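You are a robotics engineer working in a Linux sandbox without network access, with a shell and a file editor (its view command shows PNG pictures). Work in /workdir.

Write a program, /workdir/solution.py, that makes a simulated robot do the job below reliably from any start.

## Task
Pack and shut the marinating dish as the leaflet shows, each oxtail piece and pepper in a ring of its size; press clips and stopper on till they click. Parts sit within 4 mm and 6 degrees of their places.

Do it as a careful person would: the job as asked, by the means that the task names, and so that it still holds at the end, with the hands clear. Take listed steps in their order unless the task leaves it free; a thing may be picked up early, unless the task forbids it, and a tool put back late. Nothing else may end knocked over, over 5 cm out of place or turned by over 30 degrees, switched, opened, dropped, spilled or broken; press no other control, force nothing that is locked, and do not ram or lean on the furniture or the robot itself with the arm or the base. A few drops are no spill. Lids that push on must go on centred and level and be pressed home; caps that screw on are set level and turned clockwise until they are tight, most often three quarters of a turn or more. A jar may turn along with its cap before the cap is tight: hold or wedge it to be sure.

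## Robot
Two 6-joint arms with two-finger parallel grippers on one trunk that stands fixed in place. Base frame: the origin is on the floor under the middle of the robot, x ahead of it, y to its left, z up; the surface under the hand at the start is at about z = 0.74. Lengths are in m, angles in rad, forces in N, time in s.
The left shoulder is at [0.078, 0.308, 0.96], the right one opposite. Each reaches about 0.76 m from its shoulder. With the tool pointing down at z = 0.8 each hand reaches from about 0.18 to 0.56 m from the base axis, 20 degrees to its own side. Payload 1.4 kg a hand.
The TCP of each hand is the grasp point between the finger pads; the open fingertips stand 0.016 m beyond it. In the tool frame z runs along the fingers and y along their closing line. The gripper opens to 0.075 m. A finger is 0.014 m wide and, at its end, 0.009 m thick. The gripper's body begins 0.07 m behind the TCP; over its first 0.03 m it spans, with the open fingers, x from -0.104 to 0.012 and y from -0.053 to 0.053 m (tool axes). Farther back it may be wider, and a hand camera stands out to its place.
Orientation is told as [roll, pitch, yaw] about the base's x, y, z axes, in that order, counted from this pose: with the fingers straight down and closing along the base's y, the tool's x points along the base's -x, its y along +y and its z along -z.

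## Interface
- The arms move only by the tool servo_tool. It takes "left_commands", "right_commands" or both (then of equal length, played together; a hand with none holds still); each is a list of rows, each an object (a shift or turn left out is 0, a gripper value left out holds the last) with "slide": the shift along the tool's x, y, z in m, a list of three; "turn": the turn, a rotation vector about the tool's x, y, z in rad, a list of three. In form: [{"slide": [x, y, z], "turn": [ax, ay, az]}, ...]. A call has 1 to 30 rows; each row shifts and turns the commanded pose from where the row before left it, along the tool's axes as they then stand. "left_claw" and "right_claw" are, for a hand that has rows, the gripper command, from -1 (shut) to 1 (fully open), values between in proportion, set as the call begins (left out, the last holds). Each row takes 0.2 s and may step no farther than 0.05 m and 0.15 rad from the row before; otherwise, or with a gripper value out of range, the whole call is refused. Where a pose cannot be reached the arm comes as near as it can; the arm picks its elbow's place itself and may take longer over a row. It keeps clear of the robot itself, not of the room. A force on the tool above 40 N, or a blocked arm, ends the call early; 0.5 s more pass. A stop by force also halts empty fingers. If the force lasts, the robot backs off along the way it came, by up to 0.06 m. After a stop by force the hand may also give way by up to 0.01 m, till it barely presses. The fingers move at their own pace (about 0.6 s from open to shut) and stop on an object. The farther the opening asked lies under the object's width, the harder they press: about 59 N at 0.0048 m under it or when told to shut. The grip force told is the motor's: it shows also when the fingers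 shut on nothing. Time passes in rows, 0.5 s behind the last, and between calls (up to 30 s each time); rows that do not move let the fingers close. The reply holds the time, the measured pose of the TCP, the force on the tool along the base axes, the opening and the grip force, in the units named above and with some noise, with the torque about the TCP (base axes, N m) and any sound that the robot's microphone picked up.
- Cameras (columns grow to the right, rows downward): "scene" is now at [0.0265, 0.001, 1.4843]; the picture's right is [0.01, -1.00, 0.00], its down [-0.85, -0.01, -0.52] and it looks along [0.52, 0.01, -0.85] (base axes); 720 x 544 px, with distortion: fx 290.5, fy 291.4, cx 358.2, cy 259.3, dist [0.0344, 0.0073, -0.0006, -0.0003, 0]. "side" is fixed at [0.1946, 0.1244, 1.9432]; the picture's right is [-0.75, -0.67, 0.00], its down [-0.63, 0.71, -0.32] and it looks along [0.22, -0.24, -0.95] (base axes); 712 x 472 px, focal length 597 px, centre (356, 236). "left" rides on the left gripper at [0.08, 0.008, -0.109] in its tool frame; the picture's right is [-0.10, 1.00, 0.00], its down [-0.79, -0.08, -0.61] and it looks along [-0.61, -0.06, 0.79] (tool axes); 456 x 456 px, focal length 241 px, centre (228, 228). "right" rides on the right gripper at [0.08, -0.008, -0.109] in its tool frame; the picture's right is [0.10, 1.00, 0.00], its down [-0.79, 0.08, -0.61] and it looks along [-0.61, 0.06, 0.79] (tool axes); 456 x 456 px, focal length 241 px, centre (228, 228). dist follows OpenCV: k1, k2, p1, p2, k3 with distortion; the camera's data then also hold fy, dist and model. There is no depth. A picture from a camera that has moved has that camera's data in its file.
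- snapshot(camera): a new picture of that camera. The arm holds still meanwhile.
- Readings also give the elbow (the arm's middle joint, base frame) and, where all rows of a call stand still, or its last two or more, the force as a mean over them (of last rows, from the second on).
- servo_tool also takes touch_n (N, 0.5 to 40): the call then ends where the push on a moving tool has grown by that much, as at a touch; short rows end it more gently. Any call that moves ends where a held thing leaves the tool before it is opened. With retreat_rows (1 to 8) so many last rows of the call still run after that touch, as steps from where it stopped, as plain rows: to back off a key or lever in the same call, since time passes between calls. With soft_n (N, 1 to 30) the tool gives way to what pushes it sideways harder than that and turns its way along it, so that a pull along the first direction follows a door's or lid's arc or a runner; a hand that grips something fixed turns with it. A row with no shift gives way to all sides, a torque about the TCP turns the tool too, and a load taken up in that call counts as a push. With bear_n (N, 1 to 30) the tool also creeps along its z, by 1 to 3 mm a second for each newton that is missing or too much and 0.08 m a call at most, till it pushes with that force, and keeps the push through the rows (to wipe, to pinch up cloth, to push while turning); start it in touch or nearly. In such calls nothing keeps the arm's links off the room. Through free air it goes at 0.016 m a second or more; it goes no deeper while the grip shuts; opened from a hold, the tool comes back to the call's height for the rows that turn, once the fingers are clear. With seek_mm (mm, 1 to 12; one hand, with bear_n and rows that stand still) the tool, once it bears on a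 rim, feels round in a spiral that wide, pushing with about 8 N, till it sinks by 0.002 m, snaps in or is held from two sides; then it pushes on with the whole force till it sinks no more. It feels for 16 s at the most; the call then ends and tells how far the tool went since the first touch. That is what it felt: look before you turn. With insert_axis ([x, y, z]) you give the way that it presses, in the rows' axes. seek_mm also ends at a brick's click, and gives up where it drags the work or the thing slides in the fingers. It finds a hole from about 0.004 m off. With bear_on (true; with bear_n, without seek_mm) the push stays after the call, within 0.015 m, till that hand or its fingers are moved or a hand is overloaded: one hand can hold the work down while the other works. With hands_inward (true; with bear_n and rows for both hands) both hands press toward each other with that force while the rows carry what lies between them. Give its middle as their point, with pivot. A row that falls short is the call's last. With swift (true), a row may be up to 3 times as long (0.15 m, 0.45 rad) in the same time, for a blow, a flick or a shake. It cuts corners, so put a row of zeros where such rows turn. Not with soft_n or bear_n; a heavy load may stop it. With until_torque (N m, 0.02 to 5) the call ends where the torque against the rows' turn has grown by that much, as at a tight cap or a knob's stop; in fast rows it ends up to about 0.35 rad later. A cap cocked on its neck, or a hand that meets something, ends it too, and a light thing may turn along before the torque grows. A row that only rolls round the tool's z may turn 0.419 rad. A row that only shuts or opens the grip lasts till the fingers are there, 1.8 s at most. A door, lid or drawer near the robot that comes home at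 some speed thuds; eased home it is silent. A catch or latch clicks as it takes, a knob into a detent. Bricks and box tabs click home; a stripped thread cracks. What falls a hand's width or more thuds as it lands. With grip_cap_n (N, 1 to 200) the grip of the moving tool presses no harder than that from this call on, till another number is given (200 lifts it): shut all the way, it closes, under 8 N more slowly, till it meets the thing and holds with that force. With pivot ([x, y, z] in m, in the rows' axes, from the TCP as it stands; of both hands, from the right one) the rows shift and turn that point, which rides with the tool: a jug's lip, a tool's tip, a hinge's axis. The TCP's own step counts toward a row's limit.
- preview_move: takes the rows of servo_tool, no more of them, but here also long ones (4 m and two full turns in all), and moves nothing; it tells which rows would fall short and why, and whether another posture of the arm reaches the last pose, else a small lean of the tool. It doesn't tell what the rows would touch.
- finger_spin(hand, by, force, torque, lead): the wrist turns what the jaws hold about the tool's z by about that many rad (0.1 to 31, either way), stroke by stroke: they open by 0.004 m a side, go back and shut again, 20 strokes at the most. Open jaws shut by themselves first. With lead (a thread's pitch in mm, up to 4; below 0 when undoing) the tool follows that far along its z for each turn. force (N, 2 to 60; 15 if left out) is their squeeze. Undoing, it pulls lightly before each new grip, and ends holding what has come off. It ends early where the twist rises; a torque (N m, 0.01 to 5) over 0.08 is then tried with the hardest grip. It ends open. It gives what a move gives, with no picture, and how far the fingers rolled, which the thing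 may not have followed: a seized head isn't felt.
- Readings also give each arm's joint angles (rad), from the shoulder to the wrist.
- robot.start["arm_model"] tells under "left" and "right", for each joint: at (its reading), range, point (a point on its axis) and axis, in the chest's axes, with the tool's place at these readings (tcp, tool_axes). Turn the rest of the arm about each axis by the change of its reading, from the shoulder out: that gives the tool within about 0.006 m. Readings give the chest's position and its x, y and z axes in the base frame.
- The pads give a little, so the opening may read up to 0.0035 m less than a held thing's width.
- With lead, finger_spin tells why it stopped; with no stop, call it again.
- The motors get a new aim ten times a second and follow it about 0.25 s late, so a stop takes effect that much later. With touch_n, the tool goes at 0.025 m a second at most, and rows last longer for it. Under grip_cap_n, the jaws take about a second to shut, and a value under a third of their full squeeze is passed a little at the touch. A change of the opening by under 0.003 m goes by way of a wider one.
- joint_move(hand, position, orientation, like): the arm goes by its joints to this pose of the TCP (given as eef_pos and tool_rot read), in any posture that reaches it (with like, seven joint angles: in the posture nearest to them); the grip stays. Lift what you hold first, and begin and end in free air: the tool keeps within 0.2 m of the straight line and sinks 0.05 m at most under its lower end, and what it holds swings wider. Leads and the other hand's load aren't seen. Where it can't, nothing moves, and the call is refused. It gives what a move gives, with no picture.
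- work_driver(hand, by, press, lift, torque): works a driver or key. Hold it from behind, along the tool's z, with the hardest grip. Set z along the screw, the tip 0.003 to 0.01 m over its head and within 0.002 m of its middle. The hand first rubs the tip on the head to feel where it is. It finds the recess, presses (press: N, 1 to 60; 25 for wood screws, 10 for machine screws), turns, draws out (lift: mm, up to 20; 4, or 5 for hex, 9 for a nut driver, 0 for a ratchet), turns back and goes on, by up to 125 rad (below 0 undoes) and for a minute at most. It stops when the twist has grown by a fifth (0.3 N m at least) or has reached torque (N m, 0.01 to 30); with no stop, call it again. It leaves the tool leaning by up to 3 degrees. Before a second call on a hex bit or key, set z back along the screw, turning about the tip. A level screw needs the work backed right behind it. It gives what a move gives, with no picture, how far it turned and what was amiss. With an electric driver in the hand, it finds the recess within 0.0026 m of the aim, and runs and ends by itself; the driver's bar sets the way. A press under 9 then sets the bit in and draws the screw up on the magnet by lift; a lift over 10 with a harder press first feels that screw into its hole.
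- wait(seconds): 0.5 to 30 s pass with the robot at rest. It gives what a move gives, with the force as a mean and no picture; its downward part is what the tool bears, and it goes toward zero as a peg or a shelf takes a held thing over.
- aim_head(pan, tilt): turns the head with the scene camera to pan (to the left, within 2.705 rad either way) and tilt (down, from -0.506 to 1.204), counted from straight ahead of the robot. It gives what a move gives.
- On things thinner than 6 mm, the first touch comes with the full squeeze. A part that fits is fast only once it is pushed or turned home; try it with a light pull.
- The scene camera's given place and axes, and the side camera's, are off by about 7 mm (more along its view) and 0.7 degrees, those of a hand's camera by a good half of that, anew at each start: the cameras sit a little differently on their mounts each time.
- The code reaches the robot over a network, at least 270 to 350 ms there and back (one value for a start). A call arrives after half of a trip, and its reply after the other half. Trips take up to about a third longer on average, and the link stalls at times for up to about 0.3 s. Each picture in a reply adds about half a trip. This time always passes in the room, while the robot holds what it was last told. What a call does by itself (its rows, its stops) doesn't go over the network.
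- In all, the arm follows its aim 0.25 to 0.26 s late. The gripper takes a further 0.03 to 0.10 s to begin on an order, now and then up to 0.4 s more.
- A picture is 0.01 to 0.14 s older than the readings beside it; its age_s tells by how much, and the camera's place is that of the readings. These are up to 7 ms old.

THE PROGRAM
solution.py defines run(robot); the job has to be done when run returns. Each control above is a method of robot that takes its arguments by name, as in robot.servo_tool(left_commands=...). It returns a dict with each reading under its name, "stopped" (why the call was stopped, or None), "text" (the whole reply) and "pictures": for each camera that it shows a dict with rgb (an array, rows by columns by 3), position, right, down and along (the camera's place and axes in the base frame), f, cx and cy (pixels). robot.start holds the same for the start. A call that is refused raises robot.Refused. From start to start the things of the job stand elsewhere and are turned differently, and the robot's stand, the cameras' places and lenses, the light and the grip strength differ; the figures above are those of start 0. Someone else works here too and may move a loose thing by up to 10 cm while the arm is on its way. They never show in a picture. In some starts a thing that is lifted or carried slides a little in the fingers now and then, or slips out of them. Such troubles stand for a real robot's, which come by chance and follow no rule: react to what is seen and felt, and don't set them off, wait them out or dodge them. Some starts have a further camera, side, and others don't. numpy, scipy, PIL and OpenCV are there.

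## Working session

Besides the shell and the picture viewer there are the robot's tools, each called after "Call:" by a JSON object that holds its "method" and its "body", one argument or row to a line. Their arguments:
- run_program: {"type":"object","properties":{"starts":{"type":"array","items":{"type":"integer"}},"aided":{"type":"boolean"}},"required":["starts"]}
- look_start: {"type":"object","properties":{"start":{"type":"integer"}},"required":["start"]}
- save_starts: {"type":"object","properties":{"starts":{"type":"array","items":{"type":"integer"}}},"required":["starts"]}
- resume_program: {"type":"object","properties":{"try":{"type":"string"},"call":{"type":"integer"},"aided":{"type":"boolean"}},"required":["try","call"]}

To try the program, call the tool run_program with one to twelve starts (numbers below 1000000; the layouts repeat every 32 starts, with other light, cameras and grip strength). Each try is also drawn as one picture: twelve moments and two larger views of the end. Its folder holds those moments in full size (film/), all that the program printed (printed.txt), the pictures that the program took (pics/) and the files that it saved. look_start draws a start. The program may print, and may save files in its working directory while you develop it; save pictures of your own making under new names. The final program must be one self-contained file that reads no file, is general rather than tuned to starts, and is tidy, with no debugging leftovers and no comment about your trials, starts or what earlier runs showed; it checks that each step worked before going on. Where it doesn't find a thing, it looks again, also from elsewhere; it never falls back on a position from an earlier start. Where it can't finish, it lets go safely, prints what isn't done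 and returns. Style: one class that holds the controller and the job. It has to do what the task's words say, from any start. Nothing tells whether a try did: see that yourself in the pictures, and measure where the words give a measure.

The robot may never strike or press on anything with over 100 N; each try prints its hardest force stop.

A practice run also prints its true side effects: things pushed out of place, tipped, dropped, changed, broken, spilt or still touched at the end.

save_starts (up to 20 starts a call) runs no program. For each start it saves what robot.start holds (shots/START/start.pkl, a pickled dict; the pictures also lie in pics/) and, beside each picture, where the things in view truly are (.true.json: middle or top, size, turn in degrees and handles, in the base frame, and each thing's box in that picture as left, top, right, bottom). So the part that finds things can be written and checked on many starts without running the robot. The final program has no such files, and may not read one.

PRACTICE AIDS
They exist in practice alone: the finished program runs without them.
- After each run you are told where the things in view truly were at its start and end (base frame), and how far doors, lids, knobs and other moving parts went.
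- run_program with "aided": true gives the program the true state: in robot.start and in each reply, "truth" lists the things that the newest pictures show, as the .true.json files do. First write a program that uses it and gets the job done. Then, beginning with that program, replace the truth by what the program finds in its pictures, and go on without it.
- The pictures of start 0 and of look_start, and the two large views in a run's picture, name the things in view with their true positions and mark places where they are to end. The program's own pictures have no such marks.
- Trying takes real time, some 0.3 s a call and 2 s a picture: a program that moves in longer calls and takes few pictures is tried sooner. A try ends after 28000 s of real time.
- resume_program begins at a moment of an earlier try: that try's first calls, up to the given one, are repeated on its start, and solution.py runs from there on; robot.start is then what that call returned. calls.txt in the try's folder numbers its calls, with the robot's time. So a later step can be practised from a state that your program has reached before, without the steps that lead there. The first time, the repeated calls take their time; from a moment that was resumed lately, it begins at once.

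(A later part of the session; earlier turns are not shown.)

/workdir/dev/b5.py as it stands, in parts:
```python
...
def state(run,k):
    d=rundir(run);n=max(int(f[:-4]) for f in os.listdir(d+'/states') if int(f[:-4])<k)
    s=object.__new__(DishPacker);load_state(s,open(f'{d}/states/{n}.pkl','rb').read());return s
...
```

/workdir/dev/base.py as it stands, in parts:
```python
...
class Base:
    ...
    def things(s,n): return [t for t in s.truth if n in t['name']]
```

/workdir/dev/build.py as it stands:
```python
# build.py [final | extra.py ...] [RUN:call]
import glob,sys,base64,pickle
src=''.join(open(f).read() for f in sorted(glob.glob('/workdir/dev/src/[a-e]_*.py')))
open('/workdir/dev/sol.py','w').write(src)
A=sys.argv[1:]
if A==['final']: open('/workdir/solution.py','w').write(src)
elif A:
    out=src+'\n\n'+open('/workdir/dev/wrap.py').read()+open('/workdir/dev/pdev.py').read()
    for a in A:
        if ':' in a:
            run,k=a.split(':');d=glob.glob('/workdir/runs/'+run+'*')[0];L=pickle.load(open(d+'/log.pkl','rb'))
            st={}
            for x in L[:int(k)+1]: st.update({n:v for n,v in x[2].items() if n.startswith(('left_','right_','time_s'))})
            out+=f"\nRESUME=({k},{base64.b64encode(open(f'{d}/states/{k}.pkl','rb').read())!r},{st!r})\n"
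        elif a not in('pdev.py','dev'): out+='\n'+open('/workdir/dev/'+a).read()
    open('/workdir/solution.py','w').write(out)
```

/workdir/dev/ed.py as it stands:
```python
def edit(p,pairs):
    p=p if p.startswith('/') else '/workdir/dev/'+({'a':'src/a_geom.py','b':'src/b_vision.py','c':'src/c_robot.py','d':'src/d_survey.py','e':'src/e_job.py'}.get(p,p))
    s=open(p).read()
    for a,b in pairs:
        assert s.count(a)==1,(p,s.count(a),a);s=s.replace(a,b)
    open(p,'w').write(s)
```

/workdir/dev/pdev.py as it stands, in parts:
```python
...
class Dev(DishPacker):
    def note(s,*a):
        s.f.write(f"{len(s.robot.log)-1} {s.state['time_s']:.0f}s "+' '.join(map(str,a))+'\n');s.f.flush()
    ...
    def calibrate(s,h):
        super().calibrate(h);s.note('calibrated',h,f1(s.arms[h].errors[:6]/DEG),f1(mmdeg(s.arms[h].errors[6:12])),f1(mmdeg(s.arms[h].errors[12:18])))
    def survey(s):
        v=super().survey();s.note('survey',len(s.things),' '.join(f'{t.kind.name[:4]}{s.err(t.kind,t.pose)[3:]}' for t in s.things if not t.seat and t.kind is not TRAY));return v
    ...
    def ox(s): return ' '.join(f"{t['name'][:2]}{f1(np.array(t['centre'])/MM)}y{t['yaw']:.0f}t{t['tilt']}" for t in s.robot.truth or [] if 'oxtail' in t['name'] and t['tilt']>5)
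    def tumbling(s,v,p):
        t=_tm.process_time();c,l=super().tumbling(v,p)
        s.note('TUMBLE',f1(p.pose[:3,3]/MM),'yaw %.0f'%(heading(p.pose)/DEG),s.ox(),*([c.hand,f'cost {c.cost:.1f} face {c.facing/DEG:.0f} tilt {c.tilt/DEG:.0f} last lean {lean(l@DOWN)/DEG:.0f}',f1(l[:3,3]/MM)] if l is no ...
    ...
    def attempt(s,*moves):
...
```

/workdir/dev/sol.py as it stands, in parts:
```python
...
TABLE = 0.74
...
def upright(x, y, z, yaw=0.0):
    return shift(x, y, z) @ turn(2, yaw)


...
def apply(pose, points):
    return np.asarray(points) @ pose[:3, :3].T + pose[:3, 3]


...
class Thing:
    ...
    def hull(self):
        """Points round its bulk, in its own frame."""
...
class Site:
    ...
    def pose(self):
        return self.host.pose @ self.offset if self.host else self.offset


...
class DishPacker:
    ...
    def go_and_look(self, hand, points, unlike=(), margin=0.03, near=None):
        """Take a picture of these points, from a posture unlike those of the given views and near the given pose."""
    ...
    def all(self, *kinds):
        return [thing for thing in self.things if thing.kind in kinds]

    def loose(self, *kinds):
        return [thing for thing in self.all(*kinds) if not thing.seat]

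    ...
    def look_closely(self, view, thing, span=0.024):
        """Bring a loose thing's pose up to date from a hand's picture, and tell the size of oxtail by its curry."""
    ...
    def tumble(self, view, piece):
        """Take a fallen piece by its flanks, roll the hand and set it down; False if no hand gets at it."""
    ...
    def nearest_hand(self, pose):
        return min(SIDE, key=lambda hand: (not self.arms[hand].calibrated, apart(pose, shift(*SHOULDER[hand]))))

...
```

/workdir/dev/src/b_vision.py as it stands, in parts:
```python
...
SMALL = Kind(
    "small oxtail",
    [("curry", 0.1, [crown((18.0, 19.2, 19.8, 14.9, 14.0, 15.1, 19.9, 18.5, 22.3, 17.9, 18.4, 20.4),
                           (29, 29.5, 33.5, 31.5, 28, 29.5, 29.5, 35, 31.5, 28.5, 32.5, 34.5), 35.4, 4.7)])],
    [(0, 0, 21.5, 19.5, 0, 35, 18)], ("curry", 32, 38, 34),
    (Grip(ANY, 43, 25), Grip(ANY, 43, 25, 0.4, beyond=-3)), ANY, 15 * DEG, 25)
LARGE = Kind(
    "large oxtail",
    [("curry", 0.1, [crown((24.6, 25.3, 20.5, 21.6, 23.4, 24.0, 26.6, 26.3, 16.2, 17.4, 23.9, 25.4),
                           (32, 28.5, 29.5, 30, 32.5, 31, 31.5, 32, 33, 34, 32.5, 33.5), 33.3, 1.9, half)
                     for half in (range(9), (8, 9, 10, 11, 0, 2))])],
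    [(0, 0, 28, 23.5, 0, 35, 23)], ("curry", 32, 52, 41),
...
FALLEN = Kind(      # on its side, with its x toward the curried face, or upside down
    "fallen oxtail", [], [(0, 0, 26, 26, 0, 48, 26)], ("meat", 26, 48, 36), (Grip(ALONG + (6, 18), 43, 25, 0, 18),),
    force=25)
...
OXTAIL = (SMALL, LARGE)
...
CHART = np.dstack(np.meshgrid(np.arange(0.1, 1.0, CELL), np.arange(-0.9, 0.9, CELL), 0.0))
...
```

View /workdir/dev/img/m.png

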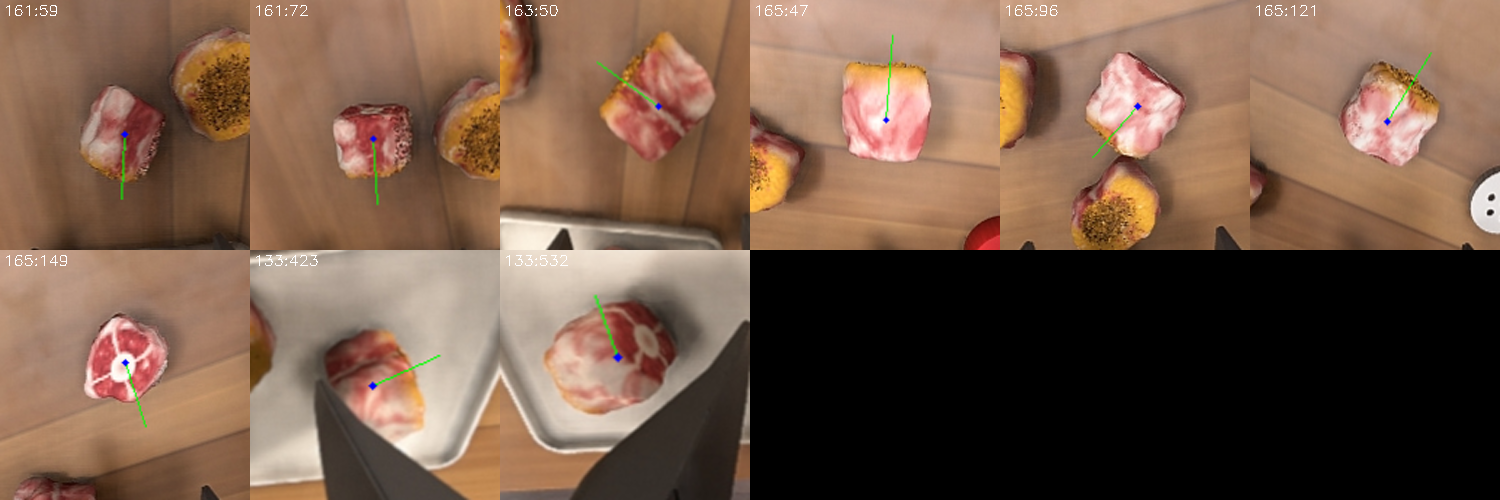

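```bash
cd /workdir/dev; cat > /tmp/e1.py <<'E'
from ed import edit
edit('b',[('''    along = (CHART[rim > 0][:, :2] - whole.mean(0)) @ ways
    fits = along.mean(0) - 2 * along.std(0) - np.ptp(whole @ ways, axis=0) / 2 if len(along) > 5 else -yaws
''','''    fits = (guess - view.camera)[:2, 3] @ ways      # curry that is not seen faces away from the camera, or down
    if len(along := (CHART[rim > 0][:, :2] - whole.mean(0)) @ ways) > 5:
        fits = along.mean(0) - 2 * along.std(0) - np.ptp(whole @ ways, axis=0) / 2
''')])
E
PYTHONPATH=.:$PYTHONPATH python /tmp/e1.py
cat > p23.py <<'E'
def probe(s):
    s.survey();s.calibrate('left');s.attempt(lambda:s.calibrate('right'))
    rng=np.random.default_rng(int(abs(s.state['left_eef_pos'][0])*1e6))
    def body(kind):
        view=s.survey();c=s.loose(kind)
        places=DishPacker.resting_places
        def some(*a):
            P=places(s,*a);P=[q for q in P if (q[0].pose()[2,3]<TABLE+.002)==wood] or P;return [P[i] for i in rng.permutation(len(P))[:4]]
        wood=rng.random()<.7;s.resting_places=some
        try:
            for i in rng.permutation(len(c)):
                t=c[i];s.things.remove(t);ok=None
                for yaw in rng.uniform(0,6.28,4):
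                    p=Thing(FALLEN,upright(*t.pose[:3,3],yaw));s.things.append(p)
                    cost=s.tumbling(view,p)[0].cost;s.things.remove(p)
                    if cost<29: ok=yaw;break
                s.things.append(t)
                if ok is None: continue
                s.look_closely(s.go_and_look(s.nearest_hand(t.pose),apply(t.pose,t.hull())),t)
                s.things.remove(t);p=Thing(FALLEN,upright(*t.pose[:3,3],ok))
                s.things.append(p);s.note("TOPPLE",t.kind.name)
                if s.tumble(view,p): break
                s.things.remove(p);s.things.append(t)
        finally: del s.resting_places
        s.survey()
        return True
    for kind in (LARGE,SMALL,LARGE):
        s.attempt(s.let_go,lambda: body(kind))
        for k in range(4):
            r=s.attempt(s.let_go,s.survey,lambda: s.note('STATE',len(s.all(*OXTAIL)),s.ox()),s.stand_up);s.note('stand_up',r)
            if r is False: break
        s.survey();s.note('RESULT',len(s.all(*OXTAIL)),s.ox())
Dev.probe=probe
E
grep -n "def ox" -A4 pdev.py; grep -n "def release\|def tumbl" -A3 pdev.py; python build.py p23.py
```

```text
80:    def ox(s): return ' '.join(f"{t['name'][:2]}{f1(np.array(t['centre'])/MM)}y{t['yaw']:.0f}t{t['tilt']}" for t in s.robot.truth or [] if 'oxtail' in t['name'] and t['tilt']>5)
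81-    def tumbling(s,v,p):
82-        t=_tm.process_time();c,l=super().tumbling(v,p)
83-        s.note('TUMBLE',f1(p.pose[:3,3]/MM),'yaw %.0f'%(heading(p.pose)/DEG),s.ox(),*([c.hand,f'cost {c.cost:.1f} face {c.facing/DEG:.0f} tilt {c.tilt/DEG:.0f} last lean {lean(l@DOWN)/DEG:.0f}',f1(l[:3,3]/MM)] if l is not None else ['NONE']),'cpu %.1f'%(_tm.process_time()-t));return c,l
84-    def sidestep(s,h,g,w):
81:    def tumbling(s,v,p):
82-        t=_tm.process_time();c,l=super().tumbling(v,p)
83-        s.note('TUMBLE',f1(p.pose[:3,3]/MM),'yaw %.0f'%(heading(p.pose)/DEG),s.ox(),*([c.hand,f'cost {c.cost:.1f} face {c.facing/DEG:.0f} tilt {c.tilt/DEG:.0f} last lean {lean(l@DOWN)/DEG:.0f}',f1(l[:3,3]/MM)] if l is not None else ['NONE']),'cpu %.1f'%(_tm.process_time()-t));return c,l
84-    def sidestep(s,h,g,w):
```

Call:
{"method": "run_program", "body": {
  "starts": [161,162,163,165,133,167,168,169],
  "aided": true
}}

```text
start 161: the program crashed; ended at 190 s after 64 calls; force stops 0; side effects: none; picture: runs/053_start161/film.png
truly, at the start (base frame, m): marinating dish middle [0.408, -0.2, 0.77], turned -90.0 degrees; marinating rack middle [0.549, 0.1, 0.761], turned -90.0 degrees; large curried oxtail piece middle [0.392, 0.174, 0.761], turned -70.0 degrees; large curried oxtail piece middle [0.392, 0.099, 0.761], turned -3.0 degrees; large curried oxtail piece middle [0.322, 0.068, 0.761], turned 4.0 degrees; large curried oxtail piece middle [0.478, 0.292, 0.757], turned -95.0 degrees; small curried oxtail piece middle [0.398, 0.302, 0.757], turned 13.0 degrees; small curried oxtail piece middle [0.392, 0.023, 0.761], turned -3.0 degrees; scotch bonnet pepper middle [0.286, -0.147, 0.756], turned 50.0 degrees; scotch bonnet pepper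 middle [0.553, -0.158, 0.756], turned -100.0 degrees; marinating lid middle [0.409, -0.561, 0.757], turned 92.0 degrees; lid clip middle [0.561, -0.081, 0.751], turned -46.0 degrees; lid clip middle [0.529, -0.238, 0.751], turned -69.0 degrees; lid clip middle [0.611, -0.195, 0.751], turned -107.0 degrees; lid clip middle [0.536, -0.323, 0.751], turned 11.0 degrees; vent stopper middle [0.604, -0.345, 0.752], turned 51.0 degrees
truly, at the end (base frame, m): marinating dish middle [0.408, -0.2, 0.77], turned -90.0 degrees; marinating rack middle [0.549, 0.1, 0.761], turned -90.0 degrees; large curried oxtail piece middle [0.392, 0.174, 0.761], turned -70.0 degrees; large curried oxtail piece middle [0.392, 0.099, 0.761], turned -3.0 degrees; large curried oxtail piece middle [0.322, 0.068, 0.761], turned 4.0 degrees; large curried oxtail piece middle [0.359, 0.301, 0.761], turned -76.0 degrees; small curried oxtail piece middle [0.398, 0.302, 0.757], turned 13.0 degrees; small curried oxtail piece middle [0.392, 0.023, 0.761], turned -3.0 degrees; scotch bonnet pepper middle [0.286, -0.147, 0.756], turned 50.0 degrees; scotch bonnet pepper middle [0.553, -0.158, 0.756], turned -100.0 degrees; marinating lid middle [0.409, -0.561, 0.757], turned 92.0 degrees; lid clip middle [0.561, -0.081, 0.751], turned -46.0 degrees; lid clip middle [0.529, -0.238, 0.751], turned -69.0 degrees; lid clip middle [0.611, -0.195, 0.751], turned -107.0 degrees; lid clip middle [0.536, -0.323, 0.751], turned 11.0 degrees; vent stopper middle [0.604, -0.345, 0.752], turned 51.0 degrees
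Setback: no free way for the left hand
Setback: no free way for the left hand
Setback: no free way for the left hand
Setback: no free way for the left hand
Setback: no free way for the left hand
Traceback (most recent call last):
  File "solution.py", line 2412, in run
    try: s.probe() if hasattr(s,'probe') else s.run()
         ~~~~~~~^^
  File "solution.py", line 2448, in probe
    s.survey();s.note('RESULT',len(s.all(*OXTAIL)),s.ox())
    ~~~~~~~~^^
  File "solution.py", line 2345, in survey
    v=super().survey();s.note('survey',len(s.things),' '.join(f'{t.kind.name[:4]}{s.err(t.kind,t.pose)[3:]}' for t in s.things if not t.seat and t.kind is not TRAY));return v
  File "solution.py", line 1275, in survey
    self.park(hand)
    ~~~~~~~~~^^^^^^
  File "solution.py", line 1036, in park
    self.travel(hand, upright(*SHOULDER[hand], -SIDE[hand] * 95 * DEG) @ shift(0.3) @ DOWN)
    ~~~~~~~~~~~^^^^^^^^^^^^^^^^^^^^^^^^^^^^^^^^^^^^^^^^^^^^^^^^^^^^^^^^^^^^^^^^^^^^^^^^^^^^
  File "solution.py", line 1028, in travel
    raise Setback("no free way for the " + hand + " hand")
<run_path>.Setback: no free way for the left hand

start 162: the program ran to its end; ended at 538 s after 185 calls; force stops 0; side effects: none; picture: runs/053_start162/film.png
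truly, at the start (base frame, m): marinating dish middle [0.355, -0.15, 0.77], turned -90.0 degrees; marinating rack middle [0.5, 0.141, 0.761], turned -90.0 degrees; large curried oxtail piece middle [0.478, 0.339, 0.757], turned -71.0 degrees; large curried oxtail piece middle [0.344, 0.139, 0.761], turned -7.0 degrees; large curried oxtail piece middle [0.271, 0.069, 0.761], turned 60.0 degrees; large curried oxtail piece middle [0.392, 0.359, 0.757], turned 179.0 degrees; small curried oxtail piece middle [0.272, 0.146, 0.761], turned -74.0 degrees; small curried oxtail piece middle [0.339, 0.064, 0.761], turned -7.0 degrees; scotch bonnet pepper middle [0.561, -0.179, 0.756], turned 148.0 degrees; scotch bonnet pepper middle [0.564, -0.06, 0.756], turned 12.0 degrees; marinating lid middle [0.39, -0.519, 0.757], turned -17.0 degrees; lid clip middle [0.516, -0.363, 0.751], turned 4.0 degrees; lid clip middle [0.238, -0.129, 0.751], turned -100.0 degrees; lid clip middle [0.443, -0.349, 0.751], turned 141.0 degrees; lid clip middle [0.485, -0.057, 0.751], turned 123.0 degrees; vent stopper middle [0.534, -0.113, 0.752], turned 74.0 degrees
truly, at the end (base frame, m): marinating dish middle [0.355, -0.15, 0.77], turned -90.0 degrees; marinating rack middle [0.5, 0.141, 0.761], turned -90.0 degrees; large curried oxtail piece middle [0.479, 0.34, 0.757], turned -70.0 degrees; large curried oxtail piece middle [0.344, 0.139, 0.761], turned -7.0 degrees; large curried oxtail piece middle [0.433, 0.329, 0.757], turned -154.0 degrees; large curried oxtail piece middle [0.352, 0.358, 0.757], turned -73.0 degrees; small curried oxtail piece middle [0.433, 0.393, 0.757], turned 116.0 degrees; small curried oxtail piece middle [0.339, 0.064, 0.761], turned -7.0 degrees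; scotch bonnet pepper middle [0.561, -0.179, 0.756], turned 148.0 degrees; scotch bonnet pepper middle [0.564, -0.06, 0.756], turned 12.0 degrees; marinating lid middle [0.39, -0.519, 0.757], turned -17.0 degrees; lid clip middle [0.516, -0.363, 0.751], turned 4.0 degrees; lid clip middle [0.238, -0.129, 0.751], turned -100.0 degrees; lid clip middle [0.443, -0.349, 0.751], turned 141.0 degrees; lid clip middle [0.485, -0.057, 0.751], turned 123.0 degrees; vent stopper middle [0.534, -0.113, 0.752], turned 74.0 degrees

start 163: the program ran to its end; ended at 566 s after 195 calls; force stops 0; side effects: none; picture: runs/053_start163/film.png
truly, at the start (base frame, m): marinating dish middle [0.455, -0.1, 0.77], turned -90.0 degrees; marinating rack middle [0.683, 0.297, 0.761], turned 128.0 degrees; large curried oxtail piece middle [0.366, 0.4, 0.757], turned -164.0 degrees; large curried oxtail piece middle [0.494, 0.402, 0.757], turned -21.0 degrees; large curried oxtail piece middle [0.442, 0.191, 0.761], turned -59.0 degrees; large curried oxtail piece middle [0.441, 0.269, 0.761], turned 80.0 degrees; small curried oxtail piece middle [0.33, -0.013, 0.757], turned 75.0 degrees; small curried oxtail piece middle [0.467, 0.117, 0.761], turned -1.0 degrees; scotch bonnet pepper middle [0.593, -0.16, 0.756], turned 77.0 degrees; scotch bonnet pepper middle [0.372, -0.308, 0.756], turned -16.0 degrees; marinating lid middle [0.51, -0.482, 0.757], turned 168.0 degrees; lid clip middle [0.577, -0.085, 0.751], turned -165.0 degrees; lid clip middle [0.662, -0.319, 0.751], turned -61.0 degrees; lid clip middle [0.647, -0.18, 0.751], turned 132.0 degrees; lid clip middle [0.636, -0.236, 0.751], turned 42.0 degrees; vent stopper middle [0.584, -0.009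, 0.752], turned -2.0 degrees
truly, at the end (base frame, m): marinating dish middle [0.455, -0.1, 0.77], turned -90.0 degrees; marinating rack middle [0.683, 0.297, 0.761], turned 128.0 degrees; large curried oxtail piece middle [0.392, 0.405, 0.757], turned -164.0 degrees; large curried oxtail piece middle [0.494, 0.402, 0.757], turned -21.0 degrees; large curried oxtail piece middle [0.442, 0.191, 0.761], turned -58.0 degrees; large curried oxtail piece middle [0.363, 0.584, 0.766], turned 171.0 degrees; small curried oxtail piece middle [0.33, -0.013, 0.757], turned 75.0 degrees; small curried oxtail piece middle [0.391, 0.478, 0.757], turned 82.0 degrees; scotch bonnet pepper middle [0.593, -0.16, 0.756], turned 77.0 degrees; scotch bonnet pepper middle [0.372, -0.308, 0.756], turned -16.0 degrees; marinating lid middle [0.51, -0.482, 0.757], turned 168.0 degrees; lid clip middle [0.577, -0.085, 0.751], turned -165.0 degrees; lid clip middle [0.662, -0.319, 0.751], turned -61.0 degrees; lid clip middle [0.647, -0.18, 0.751], turned 132.0 degrees; lid clip middle [0.636, -0.236, 0.751], turned 42.0 degrees; vent stopper middle [0.584, -0.009, 0.752], turned -2.0 degrees
Setback: no place to look from
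Setback: the left hand met something on its way down
Setback: no free way for the left hand
Setback: no place to look from
Setback: the fingers have not got the fallen oxtail

start 165: the program ran to its end; ended at 564 s after 201 calls; force stops 0; side effects: none; picture: runs/053_start165/film.png
truly, at the start (base frame, m): marinating dish middle [0.355, -0.1, 0.77], turned -90.0 degrees; marinating rack middle [0.503, 0.197, 0.761], turned -93.0 degrees; large curried oxtail piece middle [0.354, 0.275, 0.761], turned -70.0 degrees; large curried oxtail piece middle [0.276, 0.175, 0.761], turned -38.0 degrees; large curried oxtail piece middle [0.383, 0.366, 0.757], turned 171.0 degrees; large curried oxtail piece middle [0.286, 0.275, 0.761], turned 131.0 degrees; small curried oxtail piece middle [0.494, -0.081, 0.757], turned 49.0 degrees; small curried oxtail piece middle [0.354, 0.124, 0.761], turned -3.0 degrees; scotch bonnet pepper middle [0.505, 0.041, 0.756], turned -99.0 degrees; scotch bonnet pepper middle [0.228, -0.044, 0.756], turned -82.0 degrees; marinating lid middle [0.384, -0.44, 0.757], turned 35.0 degrees; lid clip middle [0.229, -0.192, 0.751], turned 42.0 degrees; lid clip middle [0.492, -0.239, 0.751], turned 48.0 degrees; lid clip middle [0.507, -0.163, 0.751], turned -37.0 degrees; lid clip middle [0.486, -0.006, 0.751], turned 92.0 degrees; vent stopper middle [0.567, -0.075, 0.752], turned -46.0 degrees
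truly, at the end (base frame, m): marinating dish middle [0.355, -0.1, 0.77], turned -90.0 degrees; marinating rack middle [0.503, 0.197, 0.761], turned -93.0 degrees; large curried oxtail piece middle [0.354, 0.275, 0.761], turned -70.0 degrees; large curried oxtail piece middle [0.276, 0.175, 0.761], turned -38.0 degrees; large curried oxtail piece middle [0.33, 0.408, 0.757], turned 166.0 degrees; large curried oxtail piece middle [0.459, 0.408, 0.757], turned 137.0 degrees; small curried oxtail piece middle [0.285, -0.322, 0.757], turned 36.0 degrees; small curried oxtail piece middle [0.354, 0.124, 0.761], turned -3.0 degrees; scotch bonnet pepper middle [0.505, 0.041, 0.756], turned -99.0 degrees; scotch bonnet pepper middle [0.228, -0.044, 0.756], turned -82.0 degrees; marinating lid middle [0.384, -0.44, 0.757], turned 35.0 degrees; lid clip middle [0.229, -0.192, 0.751], turned 42.0 degrees; lid clip middle [0.492, -0.239, 0.751], turned 48.0 degrees; lid clip middle [0.507, -0.163, 0.751], turned -37.0 degrees; lid clip middle [0.486, -0.006, 0.751], turned 92.0 degrees; vent stopper middle [0.567, -0.075, 0.752], turned -46.0 degrees

start 133: the program ran to its end; ended at 613 s after 212 calls; force stops 0; side effects: none; picture: runs/053_start133/film.png
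truly, at the start (base frame, m): marinating dish middle [0.355, -0.1, 0.77], turned -90.0 degrees; marinating rack middle [0.503, 0.197, 0.761], turned -93.0 degrees; large curried oxtail piece middle [0.354, 0.275, 0.761], turned -70.0 degrees; large curried oxtail piece middle [0.276, 0.175, 0.761], turned -38.0 degrees; large curried oxtail piece middle [0.383, 0.366, 0.757], turned 171.0 degrees; large curried oxtail piece middle [0.286, 0.275, 0.761], turned 131.0 degrees; small curried oxtail piece middle [0.494, -0.081, 0.757], turned 49.0 degrees; small curried oxtail piece middle [0.354, 0.124, 0.761], turned -3.0 degrees; scotch bonnet pepper middle [0.505, 0.041, 0.756], turned -99.0 degrees; scotch bonnet pepper middle [0.228, -0.044, 0.756], turned -82.0 degrees; marinating lid middle [0.384, -0.44, 0.757], turned 35.0 degrees; lid clip middle [0.229, -0.192, 0.751], turned 42.0 degrees; lid clip middle [0.492, -0.239, 0.751], turned 48.0 degrees; lid clip middle [0.507, -0.163, 0.751], turned -37.0 degrees; lid clip middle [0.486, -0.006, 0.751], turned 92.0 degrees; vent stopper middle [0.567, -0.075, 0.752], turned -46.0 degrees
truly, at the end (base frame, m): marinating dish middle [0.355, -0.1, 0.77], turned -90.0 degrees; marinating rack middle [0.503, 0.197, 0.761], turned -93.0 degrees; large curried oxtail piece middle [0.354, 0.275, 0.761], turned -70.0 degrees; large curried oxtail piece middle [0.276, 0.175, 0.761], turned -38.0 degrees; large curried oxtail piece middle [0.459, 0.412, 0.757], turned 152.0 degrees; large curried oxtail piece middle [0.339, 0.378, 0.757], turned -147.0 degrees; small curried oxtail piece middle [0.494, -0.081, 0.757], turned 49.0 degrees; small curried oxtail piece middle [0.289, 0.465, 0.757], turned 122.0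 degrees; scotch bonnet pepper middle [0.505, 0.041, 0.756], turned -99.0 degrees; scotch bonnet pepper middle [0.228, -0.044, 0.756], turned -82.0 degrees; marinating lid middle [0.384, -0.44, 0.757], turned 35.0 degrees; lid clip middle [0.229, -0.192, 0.751], turned 42.0 degrees; lid clip middle [0.492, -0.239, 0.751], turned 48.0 degrees; lid clip middle [0.507, -0.163, 0.751], turned -37.0 degrees; lid clip middle [0.486, -0.006, 0.751], turned 92.0 degrees; vent stopper middle [0.567, -0.075, 0.752], turned -46.0 degrees

start 167: the program ran to its end; ended at 483 s after 166 calls; force stops 0; side effects: none; picture: runs/053_start167/film.png
truly, at the start (base frame, m): marinating dish middle [0.4, -0.228, 0.77], turned -92.0 degrees; marinating rack middle [0.603, 0.151, 0.761], turned -83.0 degrees; large curried oxtail piece middle [0.391, 0.171, 0.761], turned -94.0 degrees; large curried oxtail piece middle [0.446, 0.078, 0.761], turned -7.0 degrees; large curried oxtail piece middle [0.373, 0.009, 0.761], turned 60.0 degrees; large curried oxtail piece middle [0.442, 0.295, 0.757], turned 91.0 degrees; small curried oxtail piece middle [0.375, 0.086, 0.761], turned -74.0 degrees; small curried oxtail piece middle [0.44, 0.003, 0.761], turned -7.0 degrees; scotch bonnet pepper middle [0.633, -0.039, 0.756], turned -171.0 degrees; scotch bonnet pepper middle [0.538, -0.266, 0.756], turned -68.0 degrees; marinating lid middle [0.581, -0.61, 0.757], turned -80.0 degrees; lid clip middle [0.671, -0.213, 0.751], turned -10.0 degrees; lid clip middle [0.613, -0.126, 0.751], turned -114.0 degrees; lid clip middle [0.573, -0.387, 0.751], turned -37.0 degrees; lid clip middle [0.526, -0.071, 0.751], turned 98.0 degrees; vent stopper middle [0.554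, -0.206, 0.752], turned 83.0 degrees
truly, at the end (base frame, m): marinating dish middle [0.4, -0.228, 0.77], turned -92.0 degrees; marinating rack middle [0.603, 0.151, 0.761], turned -83.0 degrees; large curried oxtail piece middle [0.391, 0.171, 0.761], turned -94.0 degrees; large curried oxtail piece middle [0.446, 0.078, 0.761], turned -7.0 degrees; large curried oxtail piece middle [0.379, 0.327, 0.761], turned -40.0 degrees; large curried oxtail piece middle [0.453, 0.353, 0.757], turned 19.0 degrees; small curried oxtail piece middle [0.375, 0.086, 0.761], turned -74.0 degrees; small curried oxtail piece middle [0.393, -0.531, 0.757], turned 59.0 degrees; scotch bonnet pepper middle [0.633, -0.039, 0.756], turned -171.0 degrees; scotch bonnet pepper middle [0.538, -0.266, 0.756], turned -68.0 degrees; marinating lid middle [0.581, -0.61, 0.757], turned -80.0 degrees; lid clip middle [0.671, -0.213, 0.751], turned -10.0 degrees; lid clip middle [0.613, -0.126, 0.751], turned -114.0 degrees; lid clip middle [0.573, -0.387, 0.751], turned -37.0 degrees; lid clip middle [0.526, -0.071, 0.751], turned 98.0 degrees; vent stopper middle [0.554, -0.206, 0.752], turned 83.0 degrees
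Setback: the fingers have not got the fallen oxtail

start 168: the program crashed; ended at 50 s after 18 calls; force stops 0; side effects: none; picture: runs/053_start168/film.png
truly, at the start (base frame, m): marinating dish middle [0.433, -0.197, 0.77], turned -83.0 degrees; marinating rack middle [0.599, 0.1, 0.761], turned -90.0 degrees; large curried oxtail piece middle [0.468, 0.097, 0.761], turned 13.0 degrees; large curried oxtail piece middle [0.393, 0.284, 0.757], turned 160.0 degrees; large curried oxtail piece middle [0.386, 0.025, 0.761], turned 64.0 degrees; large curried oxtail piece middle [0.386, 0.175, 0.761], turned 131.0 degrees; small curried oxtail piece middle [0.382, 0.101, 0.761], turned -70.0 degrees; small curried oxtail piece middle [0.454, 0.024, 0.761], turned -3.0 degrees; scotch bonnet pepper middle [0.586, -0.067, 0.756], turned 141.0 degrees; scotch bonnet pepper middle [0.631, -0.17, 0.756], turned -41.0 degrees; marinating lid middle [0.643, -0.538, 0.757], turned 180.0 degrees; lid clip middle [0.473, -0.41, 0.751], turned -41.0 degrees; lid clip middle [0.568, -0.252, 0.751], turned -81.0 degrees; lid clip middle [0.563, -0.324, 0.751], turned 2.0 degrees; lid clip middle [0.671, -0.321, 0.751], turned -171.0 degrees; vent stopper middle [0.66, -0.07, 0.752], turned -159.0 degrees
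truly, at the end (base frame, m): marinating dish middle [0.433, -0.197, 0.77], turned -83.0 degrees; marinating rack middle [0.613, 0.186, 0.761], turned -93.0 degrees; large curried oxtail piece middle [0.468, 0.097, 0.761], turned 13.0 degrees; large curried oxtail piece middle [0.393, 0.284, 0.757], turned 160.0 degrees; large curried oxtail piece middle [0.386, 0.025, 0.761], turned 64.0 degrees; large curried oxtail piece middle [0.386, 0.175, 0.761], turned 131.0 degrees; small curried oxtail piece middle [0.382, 0.101, 0.761], turned -70.0 degrees; small curried oxtail piece middle [0.454, 0.024, 0.761], turned -3.0 degrees; scotch bonnet pepper middle [0.586, -0.067, 0.756], turned 141.0 degrees; scotch bonnet pepper middle [0.631, -0.17, 0.756], turned -41.0 degrees; marinating lid middle [0.643, -0.538, 0.757], turned 180.0 degrees; lid clip middle [0.473, -0.41, 0.751], turned -41.0 degrees; lid clip middle [0.568, -0.252, 0.751], turned -81.0 degrees; lid clip middle [0.563, -0.324, 0.751], turned 2.0 degrees; lid clip middle [0.671, -0.321, 0.751], turned -171.0 degrees; vent stopper middle [0.66, -0.07, 0.752], turned -159.0 degrees
Traceback (most recent call last):
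  File "solution.py", line 2412, in run
    try: s.probe() if hasattr(s,'probe') else s.run()
         ~~~~~~~^^
  File "solution.py", line 2418, in probe
    s.survey();s.calibrate('left');s.attempt(lambda:s.calibrate('right'))
               ~~~~~~~~~~~^^^^^^^^
  File "solution.py", line 2343, in calibrate
    super().calibrate(h);s.note('calibrated',h,f1(s.arms[h].errors[:6]/DEG),f1(mmdeg(s.arms[h].errors[6:12])),f1(mmdeg(s.arms[h].errors[12:18])))
    ~~~~~~~~~~~~~~~~~^^^
  File "solution.py", line 1128, in calibrate
    raise Setback("the " + hand + " camera cannot make out the rack")
<run_path>.Setback: the left camera cannot make out the rack

start 169: the program crashed; ended at 156 s after 54 calls; force stops 0; side effects: none; picture: runs/053_start169/film.png
truly, at the start (base frame, m): marinating dish middle [0.375, -0.069, 0.77], turned -94.0 degrees; marinating rack middle [0.556, 0.326, 0.761], turned -75.0 degrees; large curried oxtail piece middle [0.337, 0.309, 0.761], turned -100.0 degrees; large curried oxtail piece middle [0.381, 0.237, 0.761], turned -3.0 degrees; large curried oxtail piece middle [0.314, 0.162, 0.761], turned 64.0 degrees; large curried oxtail piece middle [0.375, 0.432, 0.757], turned -126.0 degrees; small curried oxtail piece middle [0.269, 0.44, 0.757], turned -162.0 degrees; small curried oxtail piece middle [0.381, 0.162, 0.761], turned -3.0 degrees; scotch bonnet pepper middle [0.596, -0.048, 0.756], turned -72.0 degrees; scotch bonnet pepper middle [0.573, 0.135, 0.756], turned -151.0 degrees; marinating lid middle [0.453, -0.333, 0.757], turned 1.0 degrees; lid clip middle [0.507, -0.059, 0.751], turned 47.0 degrees; lid clip middle [0.494, 0.139, 0.751], turned 21.0 degrees; lid clip middle [0.517, -0.184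, 0.751], turned -171.0 degrees; lid clip middle [0.563, -0.132, 0.751], turned -131.0 degrees; vent stopper middle [0.587, -0.189, 0.752], turned -149.0 degrees
truly, at the end (base frame, m): marinating dish middle [0.375, -0.069, 0.77], turned -94.0 degrees; marinating rack middle [0.556, 0.326, 0.761], turned -75.0 degrees; large curried oxtail piece middle [0.337, 0.309, 0.761], turned -100.0 degrees; large curried oxtail piece middle [0.381, 0.237, 0.761], turned -3.0 degrees; large curried oxtail piece middle [0.314, 0.162, 0.761], turned 64.0 degrees; large curried oxtail piece middle [0.375, 0.432, 0.757], turned -126.0 degrees; small curried oxtail piece middle [0.269, 0.44, 0.757], turned -162.0 degrees; small curried oxtail piece middle [0.315, 0.532, 0.758], turned -83.0 degrees; scotch bonnet pepper middle [0.596, -0.048, 0.756], turned -72.0 degrees; scotch bonnet pepper middle [0.573, 0.135, 0.756], turned -151.0 degrees; marinating lid middle [0.453, -0.333, 0.757], turned 1.0 degrees; lid clip middle [0.507, -0.059, 0.751], turned 47.0 degrees; lid clip middle [0.494, 0.139, 0.751], turned 21.0 degrees; lid clip middle [0.517, -0.184, 0.751], turned -171.0 degrees; lid clip middle [0.563, -0.132, 0.751], turned -131.0 degrees; vent stopper middle [0.587, -0.189, 0.752], turned -149.0 degrees
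Setback: no place to look from
Setback: the left hand was stopped on its way
Setback: no free way for the left hand
Setback: no free way for the left hand
Setback: no free way for the left hand
Setback: no free way for the left hand
Setback: no free way for the left hand
Traceback (most recent call last):
  File "solution.py", line 2412, in run
    try: s.probe() if hasattr(s,'probe') else s.run()
         ~~~~~~~^^
  File "solution.py", line 2448, in probe
    s.survey();s.note('RESULT',len(s.all(*OXTAIL)),s.ox())
    ~~~~~~~~^^
  File "solution.py", line 2345, in survey
    v=super().survey();s.note('survey',len(s.things),' '.join(f'{t.kind.name[:4]}{s.err(t.kind,t.pose)[3:]}' for t in s.things if not t.seat and t.kind is not TRAY));return v
  File "solution.py", line 1275, in survey
    self.park(hand)
    ~~~~~~~~~^^^^^^
  File "solution.py", line 1036, in park
    self.travel(hand, upright(*SHOULDER[hand], -SIDE[hand] * 95 * DEG) @ shift(0.3) @ DOWN)
    ~~~~~~~~~~~^^^^^^^^^^^^^^^^^^^^^^^^^^^^^^^^^^^^^^^^^^^^^^^^^^^^^^^^^^^^^^^^^^^^^^^^^^^^
  File "solution.py", line 1028, in travel
    raise Setback("no free way for the " + hand + " hand")
<run_path>.Setback: no free way for the left hand
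```

```bash
cd /workdir/runs; for s in 161 162 163 165 133 167 169; do echo == $s; grep -E "TOPPLE|STATE|RESULT|SETBACK|!!|stand_up" 053_start$s/notes.txt | cut -c1-190; done
```

```text
== 161
42 126s TOPPLE large oxtail
63 188s SETBACK no free way for the left hand
64 190s SETBACK no free way for the left hand
64 190s stand_up None
64 190s SETBACK no free way for the left hand
64 190s stand_up None
64 190s SETBACK no free way for the left hand
64 190s stand_up None
64 190s SETBACK no free way for the left hand
64 190s stand_up None
64 190s SETBACK no free way for the left hand
== 162
40 120s TOPPLE large oxtail
62 180s STATE 5 la[369.0 383.0 761.0]y-130t88
88 260s stand_up True
91 266s STATE 6 
92 266s stand_up False
93 266s RESULT 6 
96 280s TOPPLE small oxtail
122 351s STATE 5 sm[421.0 409.0 756.0]y-93t94
147 428s stand_up True
150 434s STATE 6 
151 434s stand_up False
152 434s RESULT 6 
155 447s TOPPLE large oxtail
180 518s STATE 5 
183 530s stand_up False
185 537s RESULT 5 
== 163
22 61s SETBACK no place to look from
25 74s TOPPLE large oxtail
47 138s STATE 5 la[392.0 403.0 766.0]y55t93
73 220s stand_up True
76 226s STATE 6 
77 226s stand_up False
78 226s RESULT 6 
81 239s TOPPLE small oxtail
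105 303s STATE 5 sm[424.0 100.0 762.0]y142t90
130 378s stand_up True
134 388s STATE 6 
135 388s stand_up False
136 388s RESULT 6 
139 401s TOPPLE large oxtail
162 466s STATE 5 la[363.0 584.0 766.0]y171t93
168 486s   !!   left hand out of reach, approached as far as the arm can: row 2 (row 2: the arm would meet the robot's body; short by 0.004 m and 0.0 rad)
168 486s SETBACK the left hand met something on its way down
168 486s stand_up None
171 495s STATE 5 la[363.0 584.0 766.0]y171t93
175 508s SETBACK no free way for the left hand
175 508s stand_up None
178 519s STATE 5 la[363.0 584.0 766.0]y171t93
179 519s SETBACK no place to look from
179 519s stand_up None
180 519s STATE 5 la[363.0 584.0 766.0]y171t93
192 556s SETBACK the fingers have not got the fallen oxtail
192 556s stand_up None
195 566s RESULT 5 la[363.0 584.0 766.0]y171t93
== 165
38 104s TOPPLE large oxtail
60 165s STATE 5 la[361.0 443.0 761.0]y91t91
83 233s stand_up True
86 239s STATE 6 
87 239s stand_up False
88 239s RESULT 6 
91 253s TOPPLE small oxtail
114 316s STATE 5 sm[303.0 -329.0 758.0]y-175t90
139 388s stand_up True
142 396s STATE 6 
143 396s stand_up False
144 396s RESULT 6 
147 410s TOPPLE large oxtail
169 474s STATE 5 la[356.0 393.0 761.0]y67t91
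196 554s stand_up True
199 560s STATE 6 
200 560s stand_up False
201 560s RESULT 6 
== 133
40 109s TOPPLE large oxtail
63 176s STATE 6 
64 176s stand_up False
65 176s RESULT 6 
68 194s TOPPLE small oxtail
94 267s STATE 5 sm[471.0 393.0 758.0]y-153t118
120 347s stand_up True
123 355s STATE 5 sm[414.0 458.0 756.0]y-147t94
149 433s stand_up True
152 439s STATE 6 
153 439s stand_up False
154 439s RESULT 6 
157 453s TOPPLE large oxtail
180 514s STATE 5 la[435.0 434.0 761.0]y29t91
207 601s stand_up True
210 609s STATE 6 
211 609s stand_up False
212 609s RESULT 6 
== 167
44 124s TOPPLE large oxtail
66 188s STATE 6 la[379.0 328.0 761.0]y-38t88
67 188s stand_up False
68 188s RESULT 6 la[379.0 328.0 761.0]y-38t88
71 206s TOPPLE small oxtail
97 284s STATE 5 la[379.0 328.0 761.0]y-38t88 sm[426.0 -510.0 761.0]y-54t80
105 310s SETBACK the fingers have not got the fallen oxtail
105 310s stand_up None
108 318s STATE 5 la[379.0 328.0 761.0]y-38t88 sm[426.0 -510.0 761.0]y-54t80
134 394s stand_up True
137 401s STATE 6 la[379.0 328.0 761.0]y-38t88
138 401s stand_up False
139 401s RESULT 6 la[379.0 328.0 761.0]y-38t88
142 416s TOPPLE large oxtail
164 477s STATE 6 la[379.0 327.0 761.0]y-40t88
165 477s stand_up False
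166 477s RESULT 6 la[379.0 327.0 761.0]y-40t88
== 169
21 55s SETBACK no place to look from
24 68s TOPPLE large oxtail
25 73s   !!   left hand out of reach, approached as far as the arm can: row 15 (row 15: the arm would meet the robot's body; short by 0.003 m and 0.07 rad)
25 73s SETBACK the left hand was stopped on its way
27 78s STATE 6 
28 78s stand_up False
29 78s RESULT 6 
32 91s TOPPLE small oxtail
53 154s SETBACK no free way for the left hand
54 156s SETBACK no free way for the left hand
54 156s stand_up None
54 156s SETBACK no free way for the left hand
54 156s stand_up None
54 156s SETBACK no free way for the left hand
54 156s stand_up None
54 156s SETBACK no free way for the left hand
54 156s stand_up None
54 156s SETBACK no free way for the left hand
```

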